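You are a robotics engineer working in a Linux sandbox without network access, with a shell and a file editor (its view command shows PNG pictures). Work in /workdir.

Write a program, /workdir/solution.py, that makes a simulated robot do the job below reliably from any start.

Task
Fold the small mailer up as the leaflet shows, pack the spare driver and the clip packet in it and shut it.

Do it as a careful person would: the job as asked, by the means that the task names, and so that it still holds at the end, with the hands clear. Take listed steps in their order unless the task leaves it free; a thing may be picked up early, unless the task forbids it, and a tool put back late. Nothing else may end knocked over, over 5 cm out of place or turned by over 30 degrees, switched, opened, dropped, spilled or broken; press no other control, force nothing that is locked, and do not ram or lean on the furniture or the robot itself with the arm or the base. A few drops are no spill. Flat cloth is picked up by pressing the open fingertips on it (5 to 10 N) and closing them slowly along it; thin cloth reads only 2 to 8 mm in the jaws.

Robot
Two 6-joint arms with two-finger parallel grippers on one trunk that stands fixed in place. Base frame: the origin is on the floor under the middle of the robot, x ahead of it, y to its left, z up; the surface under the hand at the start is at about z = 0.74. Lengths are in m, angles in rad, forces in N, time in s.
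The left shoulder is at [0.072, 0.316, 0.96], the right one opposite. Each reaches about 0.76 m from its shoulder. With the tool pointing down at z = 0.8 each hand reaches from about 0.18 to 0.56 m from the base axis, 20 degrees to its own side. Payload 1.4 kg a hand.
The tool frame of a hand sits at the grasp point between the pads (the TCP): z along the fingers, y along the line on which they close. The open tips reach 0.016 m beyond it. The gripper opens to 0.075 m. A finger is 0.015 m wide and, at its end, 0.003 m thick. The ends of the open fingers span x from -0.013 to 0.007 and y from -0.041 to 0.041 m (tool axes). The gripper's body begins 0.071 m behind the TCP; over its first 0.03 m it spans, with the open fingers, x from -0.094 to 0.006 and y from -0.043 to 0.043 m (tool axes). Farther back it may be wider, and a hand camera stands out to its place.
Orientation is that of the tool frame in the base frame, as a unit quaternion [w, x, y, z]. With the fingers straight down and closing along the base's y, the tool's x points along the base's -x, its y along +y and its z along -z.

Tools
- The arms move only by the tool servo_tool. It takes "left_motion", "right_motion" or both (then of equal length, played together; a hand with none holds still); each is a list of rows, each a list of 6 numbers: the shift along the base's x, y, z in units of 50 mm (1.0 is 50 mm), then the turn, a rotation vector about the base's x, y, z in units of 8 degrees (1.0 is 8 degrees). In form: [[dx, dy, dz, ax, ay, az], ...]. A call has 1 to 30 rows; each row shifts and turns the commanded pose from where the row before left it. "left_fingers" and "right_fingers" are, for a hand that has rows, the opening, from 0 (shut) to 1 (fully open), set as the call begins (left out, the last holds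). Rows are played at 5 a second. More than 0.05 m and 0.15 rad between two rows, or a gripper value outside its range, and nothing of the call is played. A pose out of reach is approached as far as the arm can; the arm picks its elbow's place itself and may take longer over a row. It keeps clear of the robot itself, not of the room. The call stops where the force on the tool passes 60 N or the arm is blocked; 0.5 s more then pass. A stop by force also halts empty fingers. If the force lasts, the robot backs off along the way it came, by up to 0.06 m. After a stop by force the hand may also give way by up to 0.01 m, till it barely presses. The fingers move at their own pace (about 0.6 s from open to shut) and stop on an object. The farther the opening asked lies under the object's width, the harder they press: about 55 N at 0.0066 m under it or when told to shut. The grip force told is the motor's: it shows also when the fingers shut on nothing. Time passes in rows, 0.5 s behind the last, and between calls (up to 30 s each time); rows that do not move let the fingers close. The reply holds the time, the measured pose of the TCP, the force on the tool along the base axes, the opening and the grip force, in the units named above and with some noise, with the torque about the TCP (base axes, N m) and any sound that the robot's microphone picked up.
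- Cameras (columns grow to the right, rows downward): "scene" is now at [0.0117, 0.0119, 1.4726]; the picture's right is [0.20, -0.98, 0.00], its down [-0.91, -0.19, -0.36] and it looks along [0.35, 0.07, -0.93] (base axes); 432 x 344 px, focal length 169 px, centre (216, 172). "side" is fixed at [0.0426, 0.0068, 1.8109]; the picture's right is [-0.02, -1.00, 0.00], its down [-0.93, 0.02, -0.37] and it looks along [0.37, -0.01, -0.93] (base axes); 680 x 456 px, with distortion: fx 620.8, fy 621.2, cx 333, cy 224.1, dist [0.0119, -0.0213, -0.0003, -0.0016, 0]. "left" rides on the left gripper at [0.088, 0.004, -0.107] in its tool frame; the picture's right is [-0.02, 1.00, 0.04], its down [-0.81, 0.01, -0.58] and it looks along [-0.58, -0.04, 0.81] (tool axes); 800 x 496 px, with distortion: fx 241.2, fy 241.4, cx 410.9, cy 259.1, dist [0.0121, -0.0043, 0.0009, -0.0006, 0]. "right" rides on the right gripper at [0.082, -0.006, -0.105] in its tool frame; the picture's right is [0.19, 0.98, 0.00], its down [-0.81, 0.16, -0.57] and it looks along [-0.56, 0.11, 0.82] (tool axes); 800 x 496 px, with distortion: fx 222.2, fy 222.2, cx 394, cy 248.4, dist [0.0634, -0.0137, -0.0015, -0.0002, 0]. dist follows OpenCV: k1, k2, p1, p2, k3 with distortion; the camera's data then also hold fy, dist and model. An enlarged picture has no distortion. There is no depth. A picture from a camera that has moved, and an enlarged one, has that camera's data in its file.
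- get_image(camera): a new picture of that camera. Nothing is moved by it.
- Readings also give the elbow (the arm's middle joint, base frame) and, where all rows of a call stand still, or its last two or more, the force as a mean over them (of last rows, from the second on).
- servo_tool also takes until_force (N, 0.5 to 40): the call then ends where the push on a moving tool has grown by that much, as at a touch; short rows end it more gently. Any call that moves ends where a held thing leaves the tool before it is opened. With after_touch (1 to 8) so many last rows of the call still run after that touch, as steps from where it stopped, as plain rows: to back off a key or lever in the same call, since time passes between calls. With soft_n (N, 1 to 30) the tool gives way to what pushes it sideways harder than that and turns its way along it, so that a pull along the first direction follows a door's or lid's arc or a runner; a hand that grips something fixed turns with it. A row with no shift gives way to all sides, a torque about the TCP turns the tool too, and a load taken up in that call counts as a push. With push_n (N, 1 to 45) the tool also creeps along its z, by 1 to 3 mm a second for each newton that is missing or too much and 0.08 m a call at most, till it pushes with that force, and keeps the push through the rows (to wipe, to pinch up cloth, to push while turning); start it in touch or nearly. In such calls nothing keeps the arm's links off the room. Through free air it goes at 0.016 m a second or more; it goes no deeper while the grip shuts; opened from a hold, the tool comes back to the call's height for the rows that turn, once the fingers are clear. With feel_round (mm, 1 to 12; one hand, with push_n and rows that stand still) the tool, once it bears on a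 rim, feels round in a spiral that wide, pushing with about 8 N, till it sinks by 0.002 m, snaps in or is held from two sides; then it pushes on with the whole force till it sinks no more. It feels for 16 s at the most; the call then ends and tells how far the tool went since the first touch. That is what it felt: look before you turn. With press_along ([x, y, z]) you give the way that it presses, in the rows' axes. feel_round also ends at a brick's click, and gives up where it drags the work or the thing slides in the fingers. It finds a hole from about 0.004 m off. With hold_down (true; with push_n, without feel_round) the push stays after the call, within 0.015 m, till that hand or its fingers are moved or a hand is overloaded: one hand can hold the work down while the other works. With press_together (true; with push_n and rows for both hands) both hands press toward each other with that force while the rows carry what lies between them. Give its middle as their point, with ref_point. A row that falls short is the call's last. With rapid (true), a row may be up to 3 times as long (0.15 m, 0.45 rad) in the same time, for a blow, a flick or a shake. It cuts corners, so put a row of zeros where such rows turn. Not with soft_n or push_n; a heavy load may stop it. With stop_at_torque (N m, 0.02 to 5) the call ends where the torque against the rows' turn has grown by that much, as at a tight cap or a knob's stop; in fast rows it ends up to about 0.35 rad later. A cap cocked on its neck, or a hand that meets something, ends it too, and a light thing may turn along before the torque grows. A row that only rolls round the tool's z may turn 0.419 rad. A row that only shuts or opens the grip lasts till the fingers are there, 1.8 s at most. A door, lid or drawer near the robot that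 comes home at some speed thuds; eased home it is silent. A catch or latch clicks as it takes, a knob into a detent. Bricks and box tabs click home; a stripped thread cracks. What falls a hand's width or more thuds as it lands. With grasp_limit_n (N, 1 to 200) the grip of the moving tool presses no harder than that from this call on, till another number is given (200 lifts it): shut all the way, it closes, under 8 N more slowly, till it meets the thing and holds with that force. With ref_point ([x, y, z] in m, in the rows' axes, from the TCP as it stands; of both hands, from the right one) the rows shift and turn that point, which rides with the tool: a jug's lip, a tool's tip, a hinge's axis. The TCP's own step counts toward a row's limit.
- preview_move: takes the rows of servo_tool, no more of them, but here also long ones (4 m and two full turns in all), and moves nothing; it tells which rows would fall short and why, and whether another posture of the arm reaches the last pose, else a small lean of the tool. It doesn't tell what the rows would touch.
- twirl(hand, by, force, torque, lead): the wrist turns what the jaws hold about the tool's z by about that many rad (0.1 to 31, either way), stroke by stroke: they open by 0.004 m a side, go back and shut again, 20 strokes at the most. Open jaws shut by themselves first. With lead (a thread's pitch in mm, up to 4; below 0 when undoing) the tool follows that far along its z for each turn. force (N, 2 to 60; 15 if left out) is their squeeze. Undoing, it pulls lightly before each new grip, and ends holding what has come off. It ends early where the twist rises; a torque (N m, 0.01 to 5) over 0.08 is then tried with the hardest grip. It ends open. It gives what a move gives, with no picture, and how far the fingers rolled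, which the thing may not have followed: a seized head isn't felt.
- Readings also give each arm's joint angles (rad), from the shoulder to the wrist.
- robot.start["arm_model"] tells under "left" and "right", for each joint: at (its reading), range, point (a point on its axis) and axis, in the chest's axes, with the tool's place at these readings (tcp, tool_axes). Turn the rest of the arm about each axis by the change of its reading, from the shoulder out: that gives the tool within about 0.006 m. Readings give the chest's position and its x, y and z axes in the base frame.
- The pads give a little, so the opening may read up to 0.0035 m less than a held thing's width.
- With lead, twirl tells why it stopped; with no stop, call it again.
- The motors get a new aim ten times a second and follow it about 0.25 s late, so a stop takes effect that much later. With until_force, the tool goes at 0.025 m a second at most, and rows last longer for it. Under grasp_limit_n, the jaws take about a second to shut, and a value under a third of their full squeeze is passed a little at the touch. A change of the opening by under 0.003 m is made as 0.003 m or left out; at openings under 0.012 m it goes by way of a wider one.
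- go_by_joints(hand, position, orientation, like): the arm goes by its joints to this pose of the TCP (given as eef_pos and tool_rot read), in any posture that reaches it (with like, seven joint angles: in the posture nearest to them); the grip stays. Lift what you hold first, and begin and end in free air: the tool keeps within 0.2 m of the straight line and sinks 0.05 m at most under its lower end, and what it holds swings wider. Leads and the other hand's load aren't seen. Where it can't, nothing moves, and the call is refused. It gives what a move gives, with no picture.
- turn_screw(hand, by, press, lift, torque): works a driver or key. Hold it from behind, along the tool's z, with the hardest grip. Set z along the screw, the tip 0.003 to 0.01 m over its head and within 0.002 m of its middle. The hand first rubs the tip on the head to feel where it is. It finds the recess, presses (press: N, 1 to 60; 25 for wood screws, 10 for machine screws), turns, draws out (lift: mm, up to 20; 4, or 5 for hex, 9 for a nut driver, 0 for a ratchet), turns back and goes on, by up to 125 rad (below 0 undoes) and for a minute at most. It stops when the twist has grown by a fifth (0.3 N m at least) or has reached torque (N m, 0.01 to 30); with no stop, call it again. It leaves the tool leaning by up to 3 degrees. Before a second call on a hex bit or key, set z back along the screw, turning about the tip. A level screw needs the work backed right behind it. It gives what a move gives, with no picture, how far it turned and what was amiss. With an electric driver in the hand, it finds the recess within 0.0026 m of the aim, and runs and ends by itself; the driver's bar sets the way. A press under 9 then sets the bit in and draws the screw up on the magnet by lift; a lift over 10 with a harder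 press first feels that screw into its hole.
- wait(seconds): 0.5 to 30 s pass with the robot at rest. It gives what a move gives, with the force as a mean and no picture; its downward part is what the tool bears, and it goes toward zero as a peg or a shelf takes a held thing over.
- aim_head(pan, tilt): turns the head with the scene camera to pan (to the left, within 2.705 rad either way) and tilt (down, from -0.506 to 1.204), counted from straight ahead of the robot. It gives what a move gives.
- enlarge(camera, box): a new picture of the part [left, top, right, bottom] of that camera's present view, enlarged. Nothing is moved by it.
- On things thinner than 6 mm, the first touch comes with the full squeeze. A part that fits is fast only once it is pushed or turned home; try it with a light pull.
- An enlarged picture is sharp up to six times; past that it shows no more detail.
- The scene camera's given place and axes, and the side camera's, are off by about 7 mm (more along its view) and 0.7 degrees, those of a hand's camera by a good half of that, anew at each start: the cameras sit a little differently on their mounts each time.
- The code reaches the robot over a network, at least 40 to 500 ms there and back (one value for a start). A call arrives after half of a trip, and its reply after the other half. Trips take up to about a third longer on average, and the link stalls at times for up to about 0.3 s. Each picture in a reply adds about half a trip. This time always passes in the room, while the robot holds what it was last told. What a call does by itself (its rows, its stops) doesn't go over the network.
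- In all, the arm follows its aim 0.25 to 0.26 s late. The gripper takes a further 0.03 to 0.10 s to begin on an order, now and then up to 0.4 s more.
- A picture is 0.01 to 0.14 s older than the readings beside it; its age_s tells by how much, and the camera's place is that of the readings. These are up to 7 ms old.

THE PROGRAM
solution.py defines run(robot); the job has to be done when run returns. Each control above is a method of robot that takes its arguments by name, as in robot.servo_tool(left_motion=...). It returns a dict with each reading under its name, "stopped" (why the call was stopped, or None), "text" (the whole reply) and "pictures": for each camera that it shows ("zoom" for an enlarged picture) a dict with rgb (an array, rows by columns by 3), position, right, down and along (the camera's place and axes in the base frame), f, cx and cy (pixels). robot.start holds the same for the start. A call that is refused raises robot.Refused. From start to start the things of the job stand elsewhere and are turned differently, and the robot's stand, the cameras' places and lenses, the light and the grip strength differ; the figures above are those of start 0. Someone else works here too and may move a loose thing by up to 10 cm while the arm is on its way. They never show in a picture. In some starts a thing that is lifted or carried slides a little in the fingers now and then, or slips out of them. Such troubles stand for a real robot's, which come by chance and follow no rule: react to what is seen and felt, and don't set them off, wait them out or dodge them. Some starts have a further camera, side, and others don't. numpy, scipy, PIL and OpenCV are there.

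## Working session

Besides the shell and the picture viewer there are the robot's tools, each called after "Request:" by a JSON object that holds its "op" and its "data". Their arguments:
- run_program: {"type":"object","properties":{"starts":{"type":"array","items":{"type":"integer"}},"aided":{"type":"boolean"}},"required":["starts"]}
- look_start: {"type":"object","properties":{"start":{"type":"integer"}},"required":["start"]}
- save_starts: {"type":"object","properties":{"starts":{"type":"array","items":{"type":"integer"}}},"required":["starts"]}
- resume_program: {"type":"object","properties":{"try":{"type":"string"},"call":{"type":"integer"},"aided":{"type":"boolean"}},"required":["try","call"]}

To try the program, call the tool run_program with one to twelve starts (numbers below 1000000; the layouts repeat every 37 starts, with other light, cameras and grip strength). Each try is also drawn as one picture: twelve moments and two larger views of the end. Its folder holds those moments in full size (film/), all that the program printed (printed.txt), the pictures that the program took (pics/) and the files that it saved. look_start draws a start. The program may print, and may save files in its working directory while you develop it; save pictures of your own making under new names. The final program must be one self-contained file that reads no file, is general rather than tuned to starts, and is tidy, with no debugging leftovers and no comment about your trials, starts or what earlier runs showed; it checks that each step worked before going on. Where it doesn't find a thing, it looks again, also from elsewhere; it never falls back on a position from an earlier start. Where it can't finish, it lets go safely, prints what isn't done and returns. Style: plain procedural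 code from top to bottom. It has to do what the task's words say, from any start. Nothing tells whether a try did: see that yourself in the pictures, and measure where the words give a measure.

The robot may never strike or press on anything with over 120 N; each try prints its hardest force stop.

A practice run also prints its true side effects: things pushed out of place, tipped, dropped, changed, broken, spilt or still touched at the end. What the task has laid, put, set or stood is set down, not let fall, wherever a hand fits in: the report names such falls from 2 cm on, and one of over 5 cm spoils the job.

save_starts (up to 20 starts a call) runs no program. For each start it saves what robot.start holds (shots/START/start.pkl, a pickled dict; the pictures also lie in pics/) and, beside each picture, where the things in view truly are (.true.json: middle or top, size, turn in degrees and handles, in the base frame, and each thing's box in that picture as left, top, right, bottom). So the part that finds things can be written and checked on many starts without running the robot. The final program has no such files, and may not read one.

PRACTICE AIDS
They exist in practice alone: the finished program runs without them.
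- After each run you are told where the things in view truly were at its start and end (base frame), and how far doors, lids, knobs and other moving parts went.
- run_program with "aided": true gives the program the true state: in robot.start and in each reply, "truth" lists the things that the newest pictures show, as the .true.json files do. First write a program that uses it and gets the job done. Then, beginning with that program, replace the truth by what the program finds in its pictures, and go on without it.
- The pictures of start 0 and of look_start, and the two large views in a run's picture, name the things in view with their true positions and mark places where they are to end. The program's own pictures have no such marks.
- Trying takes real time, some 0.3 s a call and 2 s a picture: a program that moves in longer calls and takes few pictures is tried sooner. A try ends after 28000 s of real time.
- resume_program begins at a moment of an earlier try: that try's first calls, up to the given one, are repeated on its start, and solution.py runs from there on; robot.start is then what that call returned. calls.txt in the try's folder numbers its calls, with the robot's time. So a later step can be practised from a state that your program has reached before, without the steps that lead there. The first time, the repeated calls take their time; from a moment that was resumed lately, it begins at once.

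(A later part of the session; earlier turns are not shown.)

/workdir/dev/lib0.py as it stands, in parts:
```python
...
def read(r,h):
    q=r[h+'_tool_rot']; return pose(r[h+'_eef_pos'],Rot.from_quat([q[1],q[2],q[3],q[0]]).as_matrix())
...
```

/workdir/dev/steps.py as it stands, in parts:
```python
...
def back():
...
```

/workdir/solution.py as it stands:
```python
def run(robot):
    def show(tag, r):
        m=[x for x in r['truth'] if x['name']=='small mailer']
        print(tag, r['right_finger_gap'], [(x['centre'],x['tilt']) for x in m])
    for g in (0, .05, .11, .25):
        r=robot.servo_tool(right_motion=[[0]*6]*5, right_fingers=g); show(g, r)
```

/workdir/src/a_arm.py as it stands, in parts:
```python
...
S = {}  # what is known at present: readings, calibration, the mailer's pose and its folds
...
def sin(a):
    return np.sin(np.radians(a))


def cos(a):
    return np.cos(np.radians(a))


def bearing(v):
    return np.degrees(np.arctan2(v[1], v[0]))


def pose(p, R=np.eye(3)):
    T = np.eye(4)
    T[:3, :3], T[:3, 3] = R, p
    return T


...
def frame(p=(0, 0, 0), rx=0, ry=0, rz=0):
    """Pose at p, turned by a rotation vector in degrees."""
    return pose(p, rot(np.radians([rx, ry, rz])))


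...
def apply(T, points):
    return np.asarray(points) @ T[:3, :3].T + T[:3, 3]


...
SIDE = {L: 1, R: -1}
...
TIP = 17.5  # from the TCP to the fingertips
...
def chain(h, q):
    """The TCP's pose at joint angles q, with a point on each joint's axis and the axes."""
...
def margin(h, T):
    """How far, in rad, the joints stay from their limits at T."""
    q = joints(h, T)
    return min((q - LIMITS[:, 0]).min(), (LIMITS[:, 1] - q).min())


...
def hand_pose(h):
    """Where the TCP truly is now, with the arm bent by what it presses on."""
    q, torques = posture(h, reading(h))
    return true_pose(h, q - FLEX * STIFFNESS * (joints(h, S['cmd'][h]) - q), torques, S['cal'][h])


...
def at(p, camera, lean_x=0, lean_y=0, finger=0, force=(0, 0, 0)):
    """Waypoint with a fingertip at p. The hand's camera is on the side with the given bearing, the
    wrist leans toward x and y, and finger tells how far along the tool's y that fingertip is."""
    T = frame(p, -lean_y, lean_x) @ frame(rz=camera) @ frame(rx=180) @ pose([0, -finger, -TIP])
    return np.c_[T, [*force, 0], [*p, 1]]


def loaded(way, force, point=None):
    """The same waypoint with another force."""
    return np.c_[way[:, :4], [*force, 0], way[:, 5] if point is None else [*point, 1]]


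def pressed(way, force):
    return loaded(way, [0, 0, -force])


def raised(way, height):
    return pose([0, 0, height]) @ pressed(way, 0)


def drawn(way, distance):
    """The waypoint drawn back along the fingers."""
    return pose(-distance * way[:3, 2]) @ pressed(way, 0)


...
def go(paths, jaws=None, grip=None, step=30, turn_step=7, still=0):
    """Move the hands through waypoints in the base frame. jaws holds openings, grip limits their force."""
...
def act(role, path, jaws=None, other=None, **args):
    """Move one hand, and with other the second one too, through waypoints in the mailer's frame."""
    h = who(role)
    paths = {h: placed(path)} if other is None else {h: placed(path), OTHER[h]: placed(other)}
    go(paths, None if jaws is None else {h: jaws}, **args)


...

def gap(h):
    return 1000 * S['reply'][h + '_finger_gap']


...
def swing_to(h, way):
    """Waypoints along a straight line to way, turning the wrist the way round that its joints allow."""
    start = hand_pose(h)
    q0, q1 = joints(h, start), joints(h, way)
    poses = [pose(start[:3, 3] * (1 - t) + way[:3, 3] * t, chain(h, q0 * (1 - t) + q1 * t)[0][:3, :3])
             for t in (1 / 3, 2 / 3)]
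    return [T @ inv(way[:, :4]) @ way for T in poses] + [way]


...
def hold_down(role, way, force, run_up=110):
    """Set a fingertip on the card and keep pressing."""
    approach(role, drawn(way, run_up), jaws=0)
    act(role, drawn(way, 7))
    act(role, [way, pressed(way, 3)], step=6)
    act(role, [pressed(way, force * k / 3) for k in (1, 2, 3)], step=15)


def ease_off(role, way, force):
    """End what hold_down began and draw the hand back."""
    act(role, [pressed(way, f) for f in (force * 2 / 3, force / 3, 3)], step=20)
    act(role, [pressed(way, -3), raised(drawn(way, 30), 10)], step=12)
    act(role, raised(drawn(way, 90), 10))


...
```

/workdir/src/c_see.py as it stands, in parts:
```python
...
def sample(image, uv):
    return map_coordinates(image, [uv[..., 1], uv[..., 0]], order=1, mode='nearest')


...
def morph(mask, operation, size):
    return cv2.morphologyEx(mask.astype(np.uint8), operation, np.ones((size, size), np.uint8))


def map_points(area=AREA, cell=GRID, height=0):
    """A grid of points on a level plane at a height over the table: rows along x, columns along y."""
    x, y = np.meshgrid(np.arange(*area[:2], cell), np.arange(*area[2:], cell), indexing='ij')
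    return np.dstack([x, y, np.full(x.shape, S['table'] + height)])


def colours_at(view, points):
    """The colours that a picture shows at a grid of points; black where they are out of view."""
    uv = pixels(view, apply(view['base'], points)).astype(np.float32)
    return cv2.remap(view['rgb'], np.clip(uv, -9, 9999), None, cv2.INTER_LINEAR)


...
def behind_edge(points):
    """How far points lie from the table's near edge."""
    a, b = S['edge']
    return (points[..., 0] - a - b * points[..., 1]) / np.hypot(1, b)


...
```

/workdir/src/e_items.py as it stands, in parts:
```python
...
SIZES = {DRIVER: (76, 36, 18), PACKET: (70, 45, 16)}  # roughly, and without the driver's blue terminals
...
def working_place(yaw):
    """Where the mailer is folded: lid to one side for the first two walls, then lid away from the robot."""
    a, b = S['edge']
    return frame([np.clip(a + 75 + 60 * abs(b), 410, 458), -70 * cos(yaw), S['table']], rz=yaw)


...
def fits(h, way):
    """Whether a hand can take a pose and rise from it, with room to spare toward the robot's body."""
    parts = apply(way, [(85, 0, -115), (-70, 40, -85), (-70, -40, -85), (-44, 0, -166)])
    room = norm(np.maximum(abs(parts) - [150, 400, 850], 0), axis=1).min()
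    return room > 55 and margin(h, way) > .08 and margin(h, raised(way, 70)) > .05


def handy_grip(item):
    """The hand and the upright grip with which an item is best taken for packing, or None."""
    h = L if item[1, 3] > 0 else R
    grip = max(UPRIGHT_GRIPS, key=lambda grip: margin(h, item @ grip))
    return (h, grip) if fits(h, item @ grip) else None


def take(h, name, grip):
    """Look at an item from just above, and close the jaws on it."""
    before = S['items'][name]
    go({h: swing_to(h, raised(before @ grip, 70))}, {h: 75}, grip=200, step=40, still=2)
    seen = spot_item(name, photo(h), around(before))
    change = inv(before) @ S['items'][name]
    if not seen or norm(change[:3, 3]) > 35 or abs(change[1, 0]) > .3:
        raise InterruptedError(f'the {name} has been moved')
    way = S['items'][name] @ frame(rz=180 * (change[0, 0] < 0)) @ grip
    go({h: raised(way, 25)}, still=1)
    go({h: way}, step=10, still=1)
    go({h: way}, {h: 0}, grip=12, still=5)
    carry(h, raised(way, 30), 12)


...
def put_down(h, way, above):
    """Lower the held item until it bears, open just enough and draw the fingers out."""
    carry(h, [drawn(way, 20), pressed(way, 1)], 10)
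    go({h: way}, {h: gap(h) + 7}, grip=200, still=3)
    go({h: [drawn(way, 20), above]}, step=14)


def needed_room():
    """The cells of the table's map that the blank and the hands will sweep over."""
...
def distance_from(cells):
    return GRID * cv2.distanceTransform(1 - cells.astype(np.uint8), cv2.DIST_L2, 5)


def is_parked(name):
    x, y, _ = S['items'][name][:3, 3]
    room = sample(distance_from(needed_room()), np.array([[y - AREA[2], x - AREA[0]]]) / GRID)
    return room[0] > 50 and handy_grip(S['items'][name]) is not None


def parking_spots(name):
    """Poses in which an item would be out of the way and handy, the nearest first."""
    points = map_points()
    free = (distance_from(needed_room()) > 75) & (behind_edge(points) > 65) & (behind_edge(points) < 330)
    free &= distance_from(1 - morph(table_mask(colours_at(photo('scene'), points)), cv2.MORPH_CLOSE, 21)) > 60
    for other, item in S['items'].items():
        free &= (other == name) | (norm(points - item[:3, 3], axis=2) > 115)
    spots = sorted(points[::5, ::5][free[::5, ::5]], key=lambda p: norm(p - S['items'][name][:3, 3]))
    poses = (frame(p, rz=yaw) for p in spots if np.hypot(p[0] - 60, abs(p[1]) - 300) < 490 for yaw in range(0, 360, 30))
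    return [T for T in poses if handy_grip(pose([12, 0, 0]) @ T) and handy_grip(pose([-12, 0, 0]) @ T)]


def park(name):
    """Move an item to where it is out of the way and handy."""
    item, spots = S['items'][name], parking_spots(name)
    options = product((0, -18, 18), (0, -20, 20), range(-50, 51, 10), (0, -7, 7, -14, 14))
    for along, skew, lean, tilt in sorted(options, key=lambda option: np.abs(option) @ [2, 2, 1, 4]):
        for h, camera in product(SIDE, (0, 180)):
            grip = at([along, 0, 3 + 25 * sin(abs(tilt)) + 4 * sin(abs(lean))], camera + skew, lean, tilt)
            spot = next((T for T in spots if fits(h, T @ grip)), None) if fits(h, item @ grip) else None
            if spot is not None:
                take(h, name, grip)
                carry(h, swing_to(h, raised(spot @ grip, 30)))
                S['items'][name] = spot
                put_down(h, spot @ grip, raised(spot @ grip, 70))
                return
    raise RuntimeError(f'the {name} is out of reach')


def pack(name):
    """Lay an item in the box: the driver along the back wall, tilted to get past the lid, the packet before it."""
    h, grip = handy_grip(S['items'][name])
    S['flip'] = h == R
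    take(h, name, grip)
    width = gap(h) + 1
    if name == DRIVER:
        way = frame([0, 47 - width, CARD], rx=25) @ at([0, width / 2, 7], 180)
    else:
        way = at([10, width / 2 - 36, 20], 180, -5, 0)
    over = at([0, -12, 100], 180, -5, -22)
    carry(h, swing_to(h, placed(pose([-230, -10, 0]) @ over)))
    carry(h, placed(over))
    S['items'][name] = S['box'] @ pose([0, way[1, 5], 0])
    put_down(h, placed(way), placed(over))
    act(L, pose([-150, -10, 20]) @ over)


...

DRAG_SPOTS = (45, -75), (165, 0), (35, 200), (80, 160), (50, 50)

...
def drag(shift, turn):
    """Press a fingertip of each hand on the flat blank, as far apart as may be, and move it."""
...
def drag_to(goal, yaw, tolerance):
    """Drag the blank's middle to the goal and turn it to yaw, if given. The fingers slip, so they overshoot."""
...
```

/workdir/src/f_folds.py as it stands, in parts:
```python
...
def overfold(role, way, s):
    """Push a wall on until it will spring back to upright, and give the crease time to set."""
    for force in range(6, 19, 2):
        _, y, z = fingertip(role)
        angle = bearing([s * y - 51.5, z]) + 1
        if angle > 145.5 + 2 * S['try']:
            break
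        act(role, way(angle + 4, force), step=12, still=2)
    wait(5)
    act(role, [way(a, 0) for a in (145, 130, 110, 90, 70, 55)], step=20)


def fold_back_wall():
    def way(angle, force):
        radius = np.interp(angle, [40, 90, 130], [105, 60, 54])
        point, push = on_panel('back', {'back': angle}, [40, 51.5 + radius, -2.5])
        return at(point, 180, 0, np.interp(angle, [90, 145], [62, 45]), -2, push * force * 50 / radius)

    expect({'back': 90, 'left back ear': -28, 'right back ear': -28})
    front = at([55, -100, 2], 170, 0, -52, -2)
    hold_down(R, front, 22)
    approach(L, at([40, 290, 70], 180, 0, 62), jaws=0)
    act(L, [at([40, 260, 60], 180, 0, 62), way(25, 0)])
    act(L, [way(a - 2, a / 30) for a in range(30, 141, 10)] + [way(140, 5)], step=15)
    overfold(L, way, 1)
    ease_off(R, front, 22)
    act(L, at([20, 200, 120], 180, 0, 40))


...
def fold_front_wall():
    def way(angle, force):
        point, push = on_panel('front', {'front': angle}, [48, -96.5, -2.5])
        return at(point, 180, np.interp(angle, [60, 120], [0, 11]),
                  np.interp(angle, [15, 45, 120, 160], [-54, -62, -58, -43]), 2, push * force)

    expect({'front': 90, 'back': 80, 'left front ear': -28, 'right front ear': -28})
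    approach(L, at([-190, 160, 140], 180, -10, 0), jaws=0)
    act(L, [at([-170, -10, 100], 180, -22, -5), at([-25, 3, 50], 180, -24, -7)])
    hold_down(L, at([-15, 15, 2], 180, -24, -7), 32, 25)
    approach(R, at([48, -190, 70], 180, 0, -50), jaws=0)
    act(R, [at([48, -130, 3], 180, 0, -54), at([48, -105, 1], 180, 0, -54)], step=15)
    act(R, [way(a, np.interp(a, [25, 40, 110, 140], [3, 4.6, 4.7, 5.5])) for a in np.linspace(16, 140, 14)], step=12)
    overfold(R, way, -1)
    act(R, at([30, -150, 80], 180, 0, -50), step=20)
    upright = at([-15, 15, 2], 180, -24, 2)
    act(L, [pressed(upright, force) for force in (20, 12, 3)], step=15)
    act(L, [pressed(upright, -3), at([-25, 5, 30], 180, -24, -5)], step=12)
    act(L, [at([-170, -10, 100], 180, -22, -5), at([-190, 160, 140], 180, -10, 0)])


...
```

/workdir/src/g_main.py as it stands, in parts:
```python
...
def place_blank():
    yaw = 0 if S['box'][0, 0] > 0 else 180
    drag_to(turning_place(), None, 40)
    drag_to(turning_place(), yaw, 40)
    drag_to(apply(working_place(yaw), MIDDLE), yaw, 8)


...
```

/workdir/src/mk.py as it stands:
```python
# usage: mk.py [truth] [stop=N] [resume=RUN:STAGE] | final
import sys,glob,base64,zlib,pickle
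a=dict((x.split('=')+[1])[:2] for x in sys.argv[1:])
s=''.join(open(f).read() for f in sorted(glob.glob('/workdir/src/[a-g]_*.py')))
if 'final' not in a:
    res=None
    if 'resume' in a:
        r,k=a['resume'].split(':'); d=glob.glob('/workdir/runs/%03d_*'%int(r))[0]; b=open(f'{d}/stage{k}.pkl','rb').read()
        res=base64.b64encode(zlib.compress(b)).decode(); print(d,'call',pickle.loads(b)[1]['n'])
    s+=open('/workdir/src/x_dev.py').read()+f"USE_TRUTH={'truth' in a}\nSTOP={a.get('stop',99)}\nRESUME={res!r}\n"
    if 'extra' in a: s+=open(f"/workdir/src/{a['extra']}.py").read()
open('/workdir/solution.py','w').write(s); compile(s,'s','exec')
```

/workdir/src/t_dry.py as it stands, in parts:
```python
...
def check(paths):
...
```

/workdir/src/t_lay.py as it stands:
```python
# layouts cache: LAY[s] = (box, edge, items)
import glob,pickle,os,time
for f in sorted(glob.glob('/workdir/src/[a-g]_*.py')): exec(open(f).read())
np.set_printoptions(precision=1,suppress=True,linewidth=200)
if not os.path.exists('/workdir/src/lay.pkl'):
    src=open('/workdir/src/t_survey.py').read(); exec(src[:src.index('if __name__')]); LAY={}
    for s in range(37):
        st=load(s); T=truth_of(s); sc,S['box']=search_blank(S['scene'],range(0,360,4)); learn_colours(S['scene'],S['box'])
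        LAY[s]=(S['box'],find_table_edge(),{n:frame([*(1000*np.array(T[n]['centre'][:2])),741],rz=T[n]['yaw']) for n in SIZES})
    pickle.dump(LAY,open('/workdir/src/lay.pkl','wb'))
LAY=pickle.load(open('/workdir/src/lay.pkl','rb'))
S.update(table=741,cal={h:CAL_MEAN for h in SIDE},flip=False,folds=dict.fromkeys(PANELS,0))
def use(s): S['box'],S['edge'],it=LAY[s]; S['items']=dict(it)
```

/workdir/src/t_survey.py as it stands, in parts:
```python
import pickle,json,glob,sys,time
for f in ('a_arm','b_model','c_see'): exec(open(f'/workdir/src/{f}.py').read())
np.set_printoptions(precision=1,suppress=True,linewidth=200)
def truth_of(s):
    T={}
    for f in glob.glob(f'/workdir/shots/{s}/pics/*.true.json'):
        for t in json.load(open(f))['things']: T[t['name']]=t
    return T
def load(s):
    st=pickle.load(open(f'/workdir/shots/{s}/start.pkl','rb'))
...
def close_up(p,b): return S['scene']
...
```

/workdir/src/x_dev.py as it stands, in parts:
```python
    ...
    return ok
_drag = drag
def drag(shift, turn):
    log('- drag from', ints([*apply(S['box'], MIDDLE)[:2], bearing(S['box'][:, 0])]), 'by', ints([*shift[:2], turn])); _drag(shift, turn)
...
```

```bash
cd /workdir && cat > src/ed.py <<'EOF'
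def sub(f, *pairs):
    f='/workdir/src/'+f; s=open(f).read()
    for a,b in zip(pairs[::2],pairs[1::2]):
        assert s.count(a)==1,(s.count(a),a[:60]); s=s.replace(a,b)
    open(f,'w').write(s)
def cut(f, start, end, new):
    f='/workdir/src/'+f; s=open(f).read(); assert s.count(start)==1,start
    i=s.index(start); j=s.index(end,i+1) if end else len(s); open(f,'w').write(s[:i]+new+s[j:])
EOF
cat > /tmp/e.py <<'EOF'
exec(open('/workdir/src/ed.py').read())
cut('e_items.py','DRAG_SPOTS = ',None,'''# Pairs of places on the blank's outline between which two fingertips can hold it: x, y and the outward bearing.
CLASPS = [[(0, -103, 270), (0, 263, 90)]] + [
    [(137 * s, -58, 270 + 45 * s), (x * s, y, 90 + turn * s)] for s in (-1, 1) for x, y, turn in ((-137, 58, 45), (-80, 209, 55))]


def turning_place():
    return np.array([np.clip(S['edge'][0] + 130, 380, 480), 0, S['table']])


def clasp_paths(poses):
    """For both hands, the waypoints that hold the blank by its edges as it goes through these poses."""
    def across(clasp):
        return abs(bearing(poses[3][:2, :2] @ np.subtract(*clasp)[:2]) - 90)

    for clasp, lean in product(sorted(CLASPS + [c[::-1] for c in CLASPS], key=across)[:3], (0, 12, 24, 36, 45)):
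        paths = {}
        for (h, s), (x, y, out) in zip(SIDE.items(), clasp):
            way = frame([x, y, -CARD], rz=bearing(np.subtract(*clasp)) - 90) @ at([0, 0, 6 * sin(lean)], 180, -lean, 15 * s)
            outside = poses[0] @ pose([20 * cos(out), 20 * sin(out), 0]) @ way
            travel = np.gradient([apply(T, way[:3, 5]) for T in poses], axis=0)
            squeeze = np.r_[np.subtract(*clasp)[:2], 0] * -4 * s / norm(np.subtract(*clasp)[:2])
            paths[h] = [pressed(outside, 2.5)] + [loaded(T @ way, T[:3, :3] @ squeeze + 2 * v / (norm(v) + .3) - [0, 0, 2.5])
                                                  for T, v in zip(poses[:1] + poses, [0 * travel[0], *travel])]
        if all(behind_edge(way[:3, 5]) > 22 and fits(h, way) for h, path in paths.items() for way in path):
            return paths
    return None


def slide_blank(shift, turn):
    """Set a fingertip of each hand on the table beside the flat blank, and slide it between them."""
    middle = apply(S['box'], MIDDLE)
    for share in (1, .5, .25):
        poses = [frame(middle + t * shift, rz=t * turn) @ pose(-middle) @ S['box'] for t in np.linspace(0, share, 7)]
        paths = clasp_paths(poses)
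        if paths:
            break
    else:
        raise RuntimeError('the flat mailer is out of reach')
    go({h: swing_to(h, raised(path[0], 50)) for h, path in paths.items()}, {L: 0, R: 0}, step=40)
    go({h: [raised(path[0], 8), path[0]] for h, path in paths.items()}, step=12)
    go({h: path[1] for h, path in paths.items()}, step=10, still=1)
    go({h: path[2:] for h, path in paths.items()}, step=12)
    ends = {h: pose(shortfall(h, path[-1]) * [1, 1, 0]) @ path[-1] for h, path in paths.items()}
    go(ends, step=8, still=1)
    beside = {h: poses[-1] @ inv(poses[0]) @ path[0] for h, path in paths.items()}
    go({h: [raised(way, 6), raised(way, 50)] for h, way in beside.items()}, step=15)


def slide_to(goal, yaw, tolerance):
    """Bring the blank's middle to the goal and turn it to yaw, if given, stroke by stroke."""
    for _ in range(12):
        shift = (goal - apply(S['box'], MIDDLE)) * [1, 1, 0]
        turn = 0 if yaw is None else bearing((inv(S['box']) @ frame(rz=yaw))[:, 0])
        size = norm([*shift, 2.5 * turn])
        if size < tolerance:
            return
        perform(lambda: slide_blank(shift * min(1, 130 / size), turn * min(1, 130 / size)))
        find_blank()
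        tolerance += 1
    raise RuntimeError("the flat mailer doesn't follow the fingers")
''')
sub('g_main.py','''    drag_to(turning_place(), None, 40)
    drag_to(turning_place(), yaw, 40)
    drag_to(apply(working_place(yaw), MIDDLE), yaw, 8)''','''    slide_to(turning_place(), None, 50)
    slide_to(turning_place(), yaw, 60)
    slide_to(apply(working_place(yaw), MIDDLE), yaw, 8)''')
sub('x_dev.py','_drag = drag\ndef drag(','_drag = slide_blank\ndef slide_blank(')
sub('a_arm.py','''def gap(h):''','''def shortfall(h, way):
    """By how much a hand has stayed short of a waypoint."""
    return apply(way, [0, 0, TIP]) - apply(hand_pose(h), [0, 0, TIP])


def gap(h):''',
'''    poses = [pose(start[:3, 3] * (1 - t) + way[:3, 3] * t, chain(h, q0 * (1 - t) + q1 * t)[0][:3, :3])
             for t in (1 / 3, 2 / 3)]
    return [T @ inv(way[:, :4]) @ way for T in poses] + [way]''','''    path = []
    for t in (1 / 3, 2 / 3):
        swung = chain(h, q0 * (1 - t) + q1 * t)[0]
        straight = pose(start[:3, 3] * (1 - t) + way[:3, 3] * t, swung[:3, :3])
        path.append((straight if margin(h, straight) > .05 else swung) @ inv(way[:, :4]) @ way)
    return path + [way]''',
'''    """End what hold_down began and draw the hand back."""
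    act(role, [pressed(way, f) for f in (force * 2 / 3, force / 3, 3)], step=20)''','''    """End what hold_down began and draw the hand back. The jaws part, lest card be caught between them."""
    act(role, [pressed(way, f) for f in (force * 2 / 3, force / 3, 3)], jaws=6, step=20)''')
sub('f_folds.py','for force in range(6, 19, 2):','for force in range(8, 23, 2):','145.5 + 2 * S','150.5 + 2 * S',
'(145, 130, 110, 90, 70, 55)], step=20)','(145, 130, 110, 90, 70, 55)], jaws=5, step=20)',
'for force in (20, 12, 3)], step=15)','for force in (20, 12, 3)], jaws=6, step=15)',
'hold_down(R, front, 22)','hold_down(R, front, 22, 70)')
cut('e_items.py','def is_parked','def pack(','''def is_parked(name):
    x, y, _ = S['items'][name][:3, 3]
    room = sample(distance_from(needed_room()), np.array([[y - AREA[2], x - AREA[0]]]) / GRID)
    return room[0] > 45 and handy_grip(S['items'][name]) is not None


def parking_spots(name):
    """For each hand, the best poses in which an item would be out of the way and handy."""
    points = map_points()
    room = distance_from(needed_room())
    table = distance_from(1 - morph(table_mask(colours_at(photo('scene'), points)), cv2.MORPH_CLOSE, 21))
    free = (room > 56) & (table > 35) & (behind_edge(points) > 55) & (behind_edge(points) < 330)
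    for other, item in S['items'].items():
        free &= (other == name) | (norm(points - item[:3, 3], axis=2) > 115)
    cost = norm(points - S['items'][name][:3, 3], axis=2) - 3 * np.minimum([room, table, behind_edge(points)], 75).sum(0)
    spots = {}
    for h, s in SIDE.items():
        near = (free & (np.hypot(points[..., 0] - 60, points[..., 1] - 300 * s) < 480) & (points[..., 1] * s > 0))[::5, ::3]
        best = points[::5, ::3][near][cost[::5, ::3][near].argsort()[:60]]
        poses = (frame(p, rz=yaw) for p, yaw in product(best, range(0, 360, 30)))
        spots[h] = [T for T in poses if handy_grip(pose([12, 0, 0]) @ T) and handy_grip(pose([-12, 0, 0]) @ T)]
    return spots


def park(name):
    """Move an item to where it is out of the way and handy, with the plainest grip that reaches both places."""
    item, spots = S['items'][name], parking_spots(name)
    options = product((0, -18, 18), (0, -20, 20), range(-50, 51, 10), (0, -7, 7, -14, 14))
    for along, skew, lean, tilt in sorted(options, key=lambda option: np.abs(option) @ [2, 2, 1, 4]):
        for h, camera in product(SIDE, (0, 180)):
            grip = at([along, 0, 2 + 25 * sin(abs(tilt)) + 4 * sin(abs(lean))], camera + skew, lean, tilt)
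            spot = next((T for T in spots[h] if fits(h, T @ grip)), None) if fits(h, item @ grip) else None
            if spot is not None:
                take(h, name, grip)
                carry(h, swing_to(h, raised(spot @ grip, 30)))
                S['items'][name] = spot
                put_down(h, spot @ grip, raised(spot @ grip, 70))
                return
    raise RuntimeError(f'the {name} is out of reach')


''')
sub('e_items.py','margin(h, raised(way, 70)) > .05','margin(h, pose([12, 0, 70]) @ way) > .05',
'''    go({h: raised(way, 25)}, still=1)
    go({h: way}, step=10, still=1)''','''    go({h: raised(way, 25)}, still=1)
    way = pose(shortfall(h, raised(way, 25))) @ way
    go({h: way}, step=10, still=1)''')
sub('mk.py',"r,k=a['resume'].split(':'); d=glob.glob('/workdir/runs/%03d_*'%int(r))[0]","r,st,k=a['resume'].split(':'); d='/workdir/runs/%03d_start%s'%(int(r),st)")
EOF
python3 /tmp/e.py; cat > src/t_park.py <<'EOF'
exec(open('/workdir/src/t_lay.py').read()); import sys
END=pickle.load(open('/workdir/src/ends.pkl','rb')); END[24]=100; END[27]=-80
photo=colours_at=lambda *a:None
def table_mask(top):
    a,b=S['edge']; return abs(apply(inv(frame([a,0,741],rz=-np.degrees(np.arctan(b)))),map_points())[...,1]-END[s])<600
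def take(h,name,grip): out.append(f'{h[0]}{np.degrees(np.arccos(-grip[2,2])):.0f}')
carry=put_down=swing_to=go=lambda *a,**k:0
shortfall=lambda *a:np.zeros(3)
perform=lambda f:f()
find_blank=lambda:0
_cp=clasp_paths
def clasp_paths(poses):
    p=_cp(poses)
    if p: S['box']=poses[-1]; out.append('s%.0f'%np.degrees(np.arcsin(p[L][0][2,0]*-1)))
    return p
rng=np.random.default_rng(int(sys.argv[1])) if len(sys.argv)>1 else None
for s in range(37):
    use(s); out=[s]
    if rng:
        for n in SIZES: a=rng.uniform(0,360); S['items'][n]=pose([80*cos(a),80*sin(a),0])@S['items'][n]
    try:
        for n in list(SIZES)*2:
            if not is_parked(n): park(n)
        if not rng: place_blank()
    except RuntimeError as e: out.append(f'FAIL {e} {S["items"][n][:2,3]} {bearing(S["items"][n][:,0]):.0f} {apply(S["box"],MIDDLE)} {bearing(S["box"][:,0]):.0f}')
    if not rng or 'FAIL' in str(out): print(*out,end=' | ')
EOF
time python3 src/t_park.py; echo; python3 src/t_park.py 1
```

```text
0 r0 s0 s0 FAIL the flat mailer is out of reach [469. 362.] 50 [379.1  20.5 741. ] 156 | 1 l0 s0 s0 FAIL the flat mailer is out of reach [ 334. -402.] -163 [380.   0. 741.] 24 | 2 l0 s24 s12 s12 s0 | 3 l0 s24 s12 s0 FAIL the flat mailer is out of reach [380. 368.] 90 [380.  -0. 741.] 24 | 4 l0 s0 s24 s0 | 5 l0 r0 s12 s0 s0 | 6 l20 s0 s24 s0 | 7 l10 FAIL the clip packet is out of reach [ 635. -465.] 70 [524. -72. 741.] -44 | 8 l0 s12 s36 s0 | 9 l0 s12 s0 s0 s0 | 10 l0 s0 s0 | 11 l0 r10 s12 s0 | 12 l10 s12 s36 s0 | 13 l20 s12 s12 s0 | 14 l30 s12 s12 | 15 l0 s24 s0 | 16 r0 s0 s36 s12 | 17 r30 s0 s24 s0 | 18 l30 s0 s0 s24 s0 | 19 l0 s12 s0 | 20 r10 s0 s0 s0 | 21 l0 s0 s0 | 22 r30 s0 s0 s0 s0 s0 | 23 l0 s0 s0 | 24 r0 l10 FAIL the flat mailer is out of reach [480. 380.] 90 [372.  92. 741.] 160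 | 25 r20 s24 s12 | 26 r0 s12 s24 s0 | 27 l0 r0 s12 s12 s0 FAIL the flat mailer is out of reach [ 320. -376.] 60 [380.   0. 741.] 25 | 28 l0 r0 s12 s0 s12 s0 | 29 r10 l0 s12 s0 FAIL the flat mailer is out of reach [360. 368.] 90 [394.  -0. 741.] -96 | 30 l0 r0 s12 s0 | 31 s0 s0 s24 s0 | 32 l20 s12 s0 | 33 l0 s0 s0 s0 s0 | 34 l0 r0 s0 s0 s0 | 35 r20 l0 s36 s12 | 36 l0 r30 s0 s0 FAIL the flat mailer is out of reach [ 500. -376.] 90 [380.   0. 741.] 154 | 
real	0m28.787s
user	0m28.495s
sys	0m0.468s
```

```bash
cd /workdir && cat > /tmp/e.py <<'EOF'
exec(open('/workdir/src/ed.py').read())
sub('e_items.py',"np.clip(S['edge'][0] + 130, 380, 480)","np.interp(S['edge'][0], [180, 250, 350], [395, 445, 480])",
'(0, 12, 24, 36, 45))','(0, 12, 24, -12, 36, 45))',
'margin(h, way) > .08 and margin(h, pose([12, 0, 70]) @ way) > .05','all(margin(h, T) > .06 for T in (way, pose([10, 0, 35]) @ way, drawn(way, 70)))',
'swing_to(h, raised(before @ grip, 70))','swing_to(h, drawn(before @ grip, 70))',
'raised(spot @ grip, 70))','drawn(spot @ grip, 70))',
'raised(path[0], 50)) for h','raised(path[0], 35)) for h','raised(way, 6), raised(way, 50)','raised(way, 6), raised(way, 35)')
EOF
python3 /tmp/e.py; python3 src/t_park.py | tr '|' '\n' | grep FAIL; for k in 1 2 3; do python3 src/t_park.py $k; echo; done
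```

```text
7 l20 FAIL the clip packet is out of reach [ 712.  -486.7] 70 [524. -72. 741.] -44 | 
```

```bash
cd /workdir
python3 src/mk.py truth && python3 src/t_dry.py 380 0 | cut -c1-150 | tail -22
```

```text
start_tuck pry+17 {'LEAD': -125}
<lambda> carry_mailer+8 {'HIT left left wing': -25, 'HIT left lid': -25, 'HIT left tuck': -25}
<lambda> put_down+2 {'HIT right tuck': -17}
<lambda> put_down+3 {'HIT right tuck': -17}
<lambda> put_down+4 {'HIT right tuck': -15}
321 (np.float64(327.0310879784515), np.float64(51.0), 'raise_side') (np.float64(278.642894186348), np.float64(122.72340970588482), 'fold_back_wall')
```

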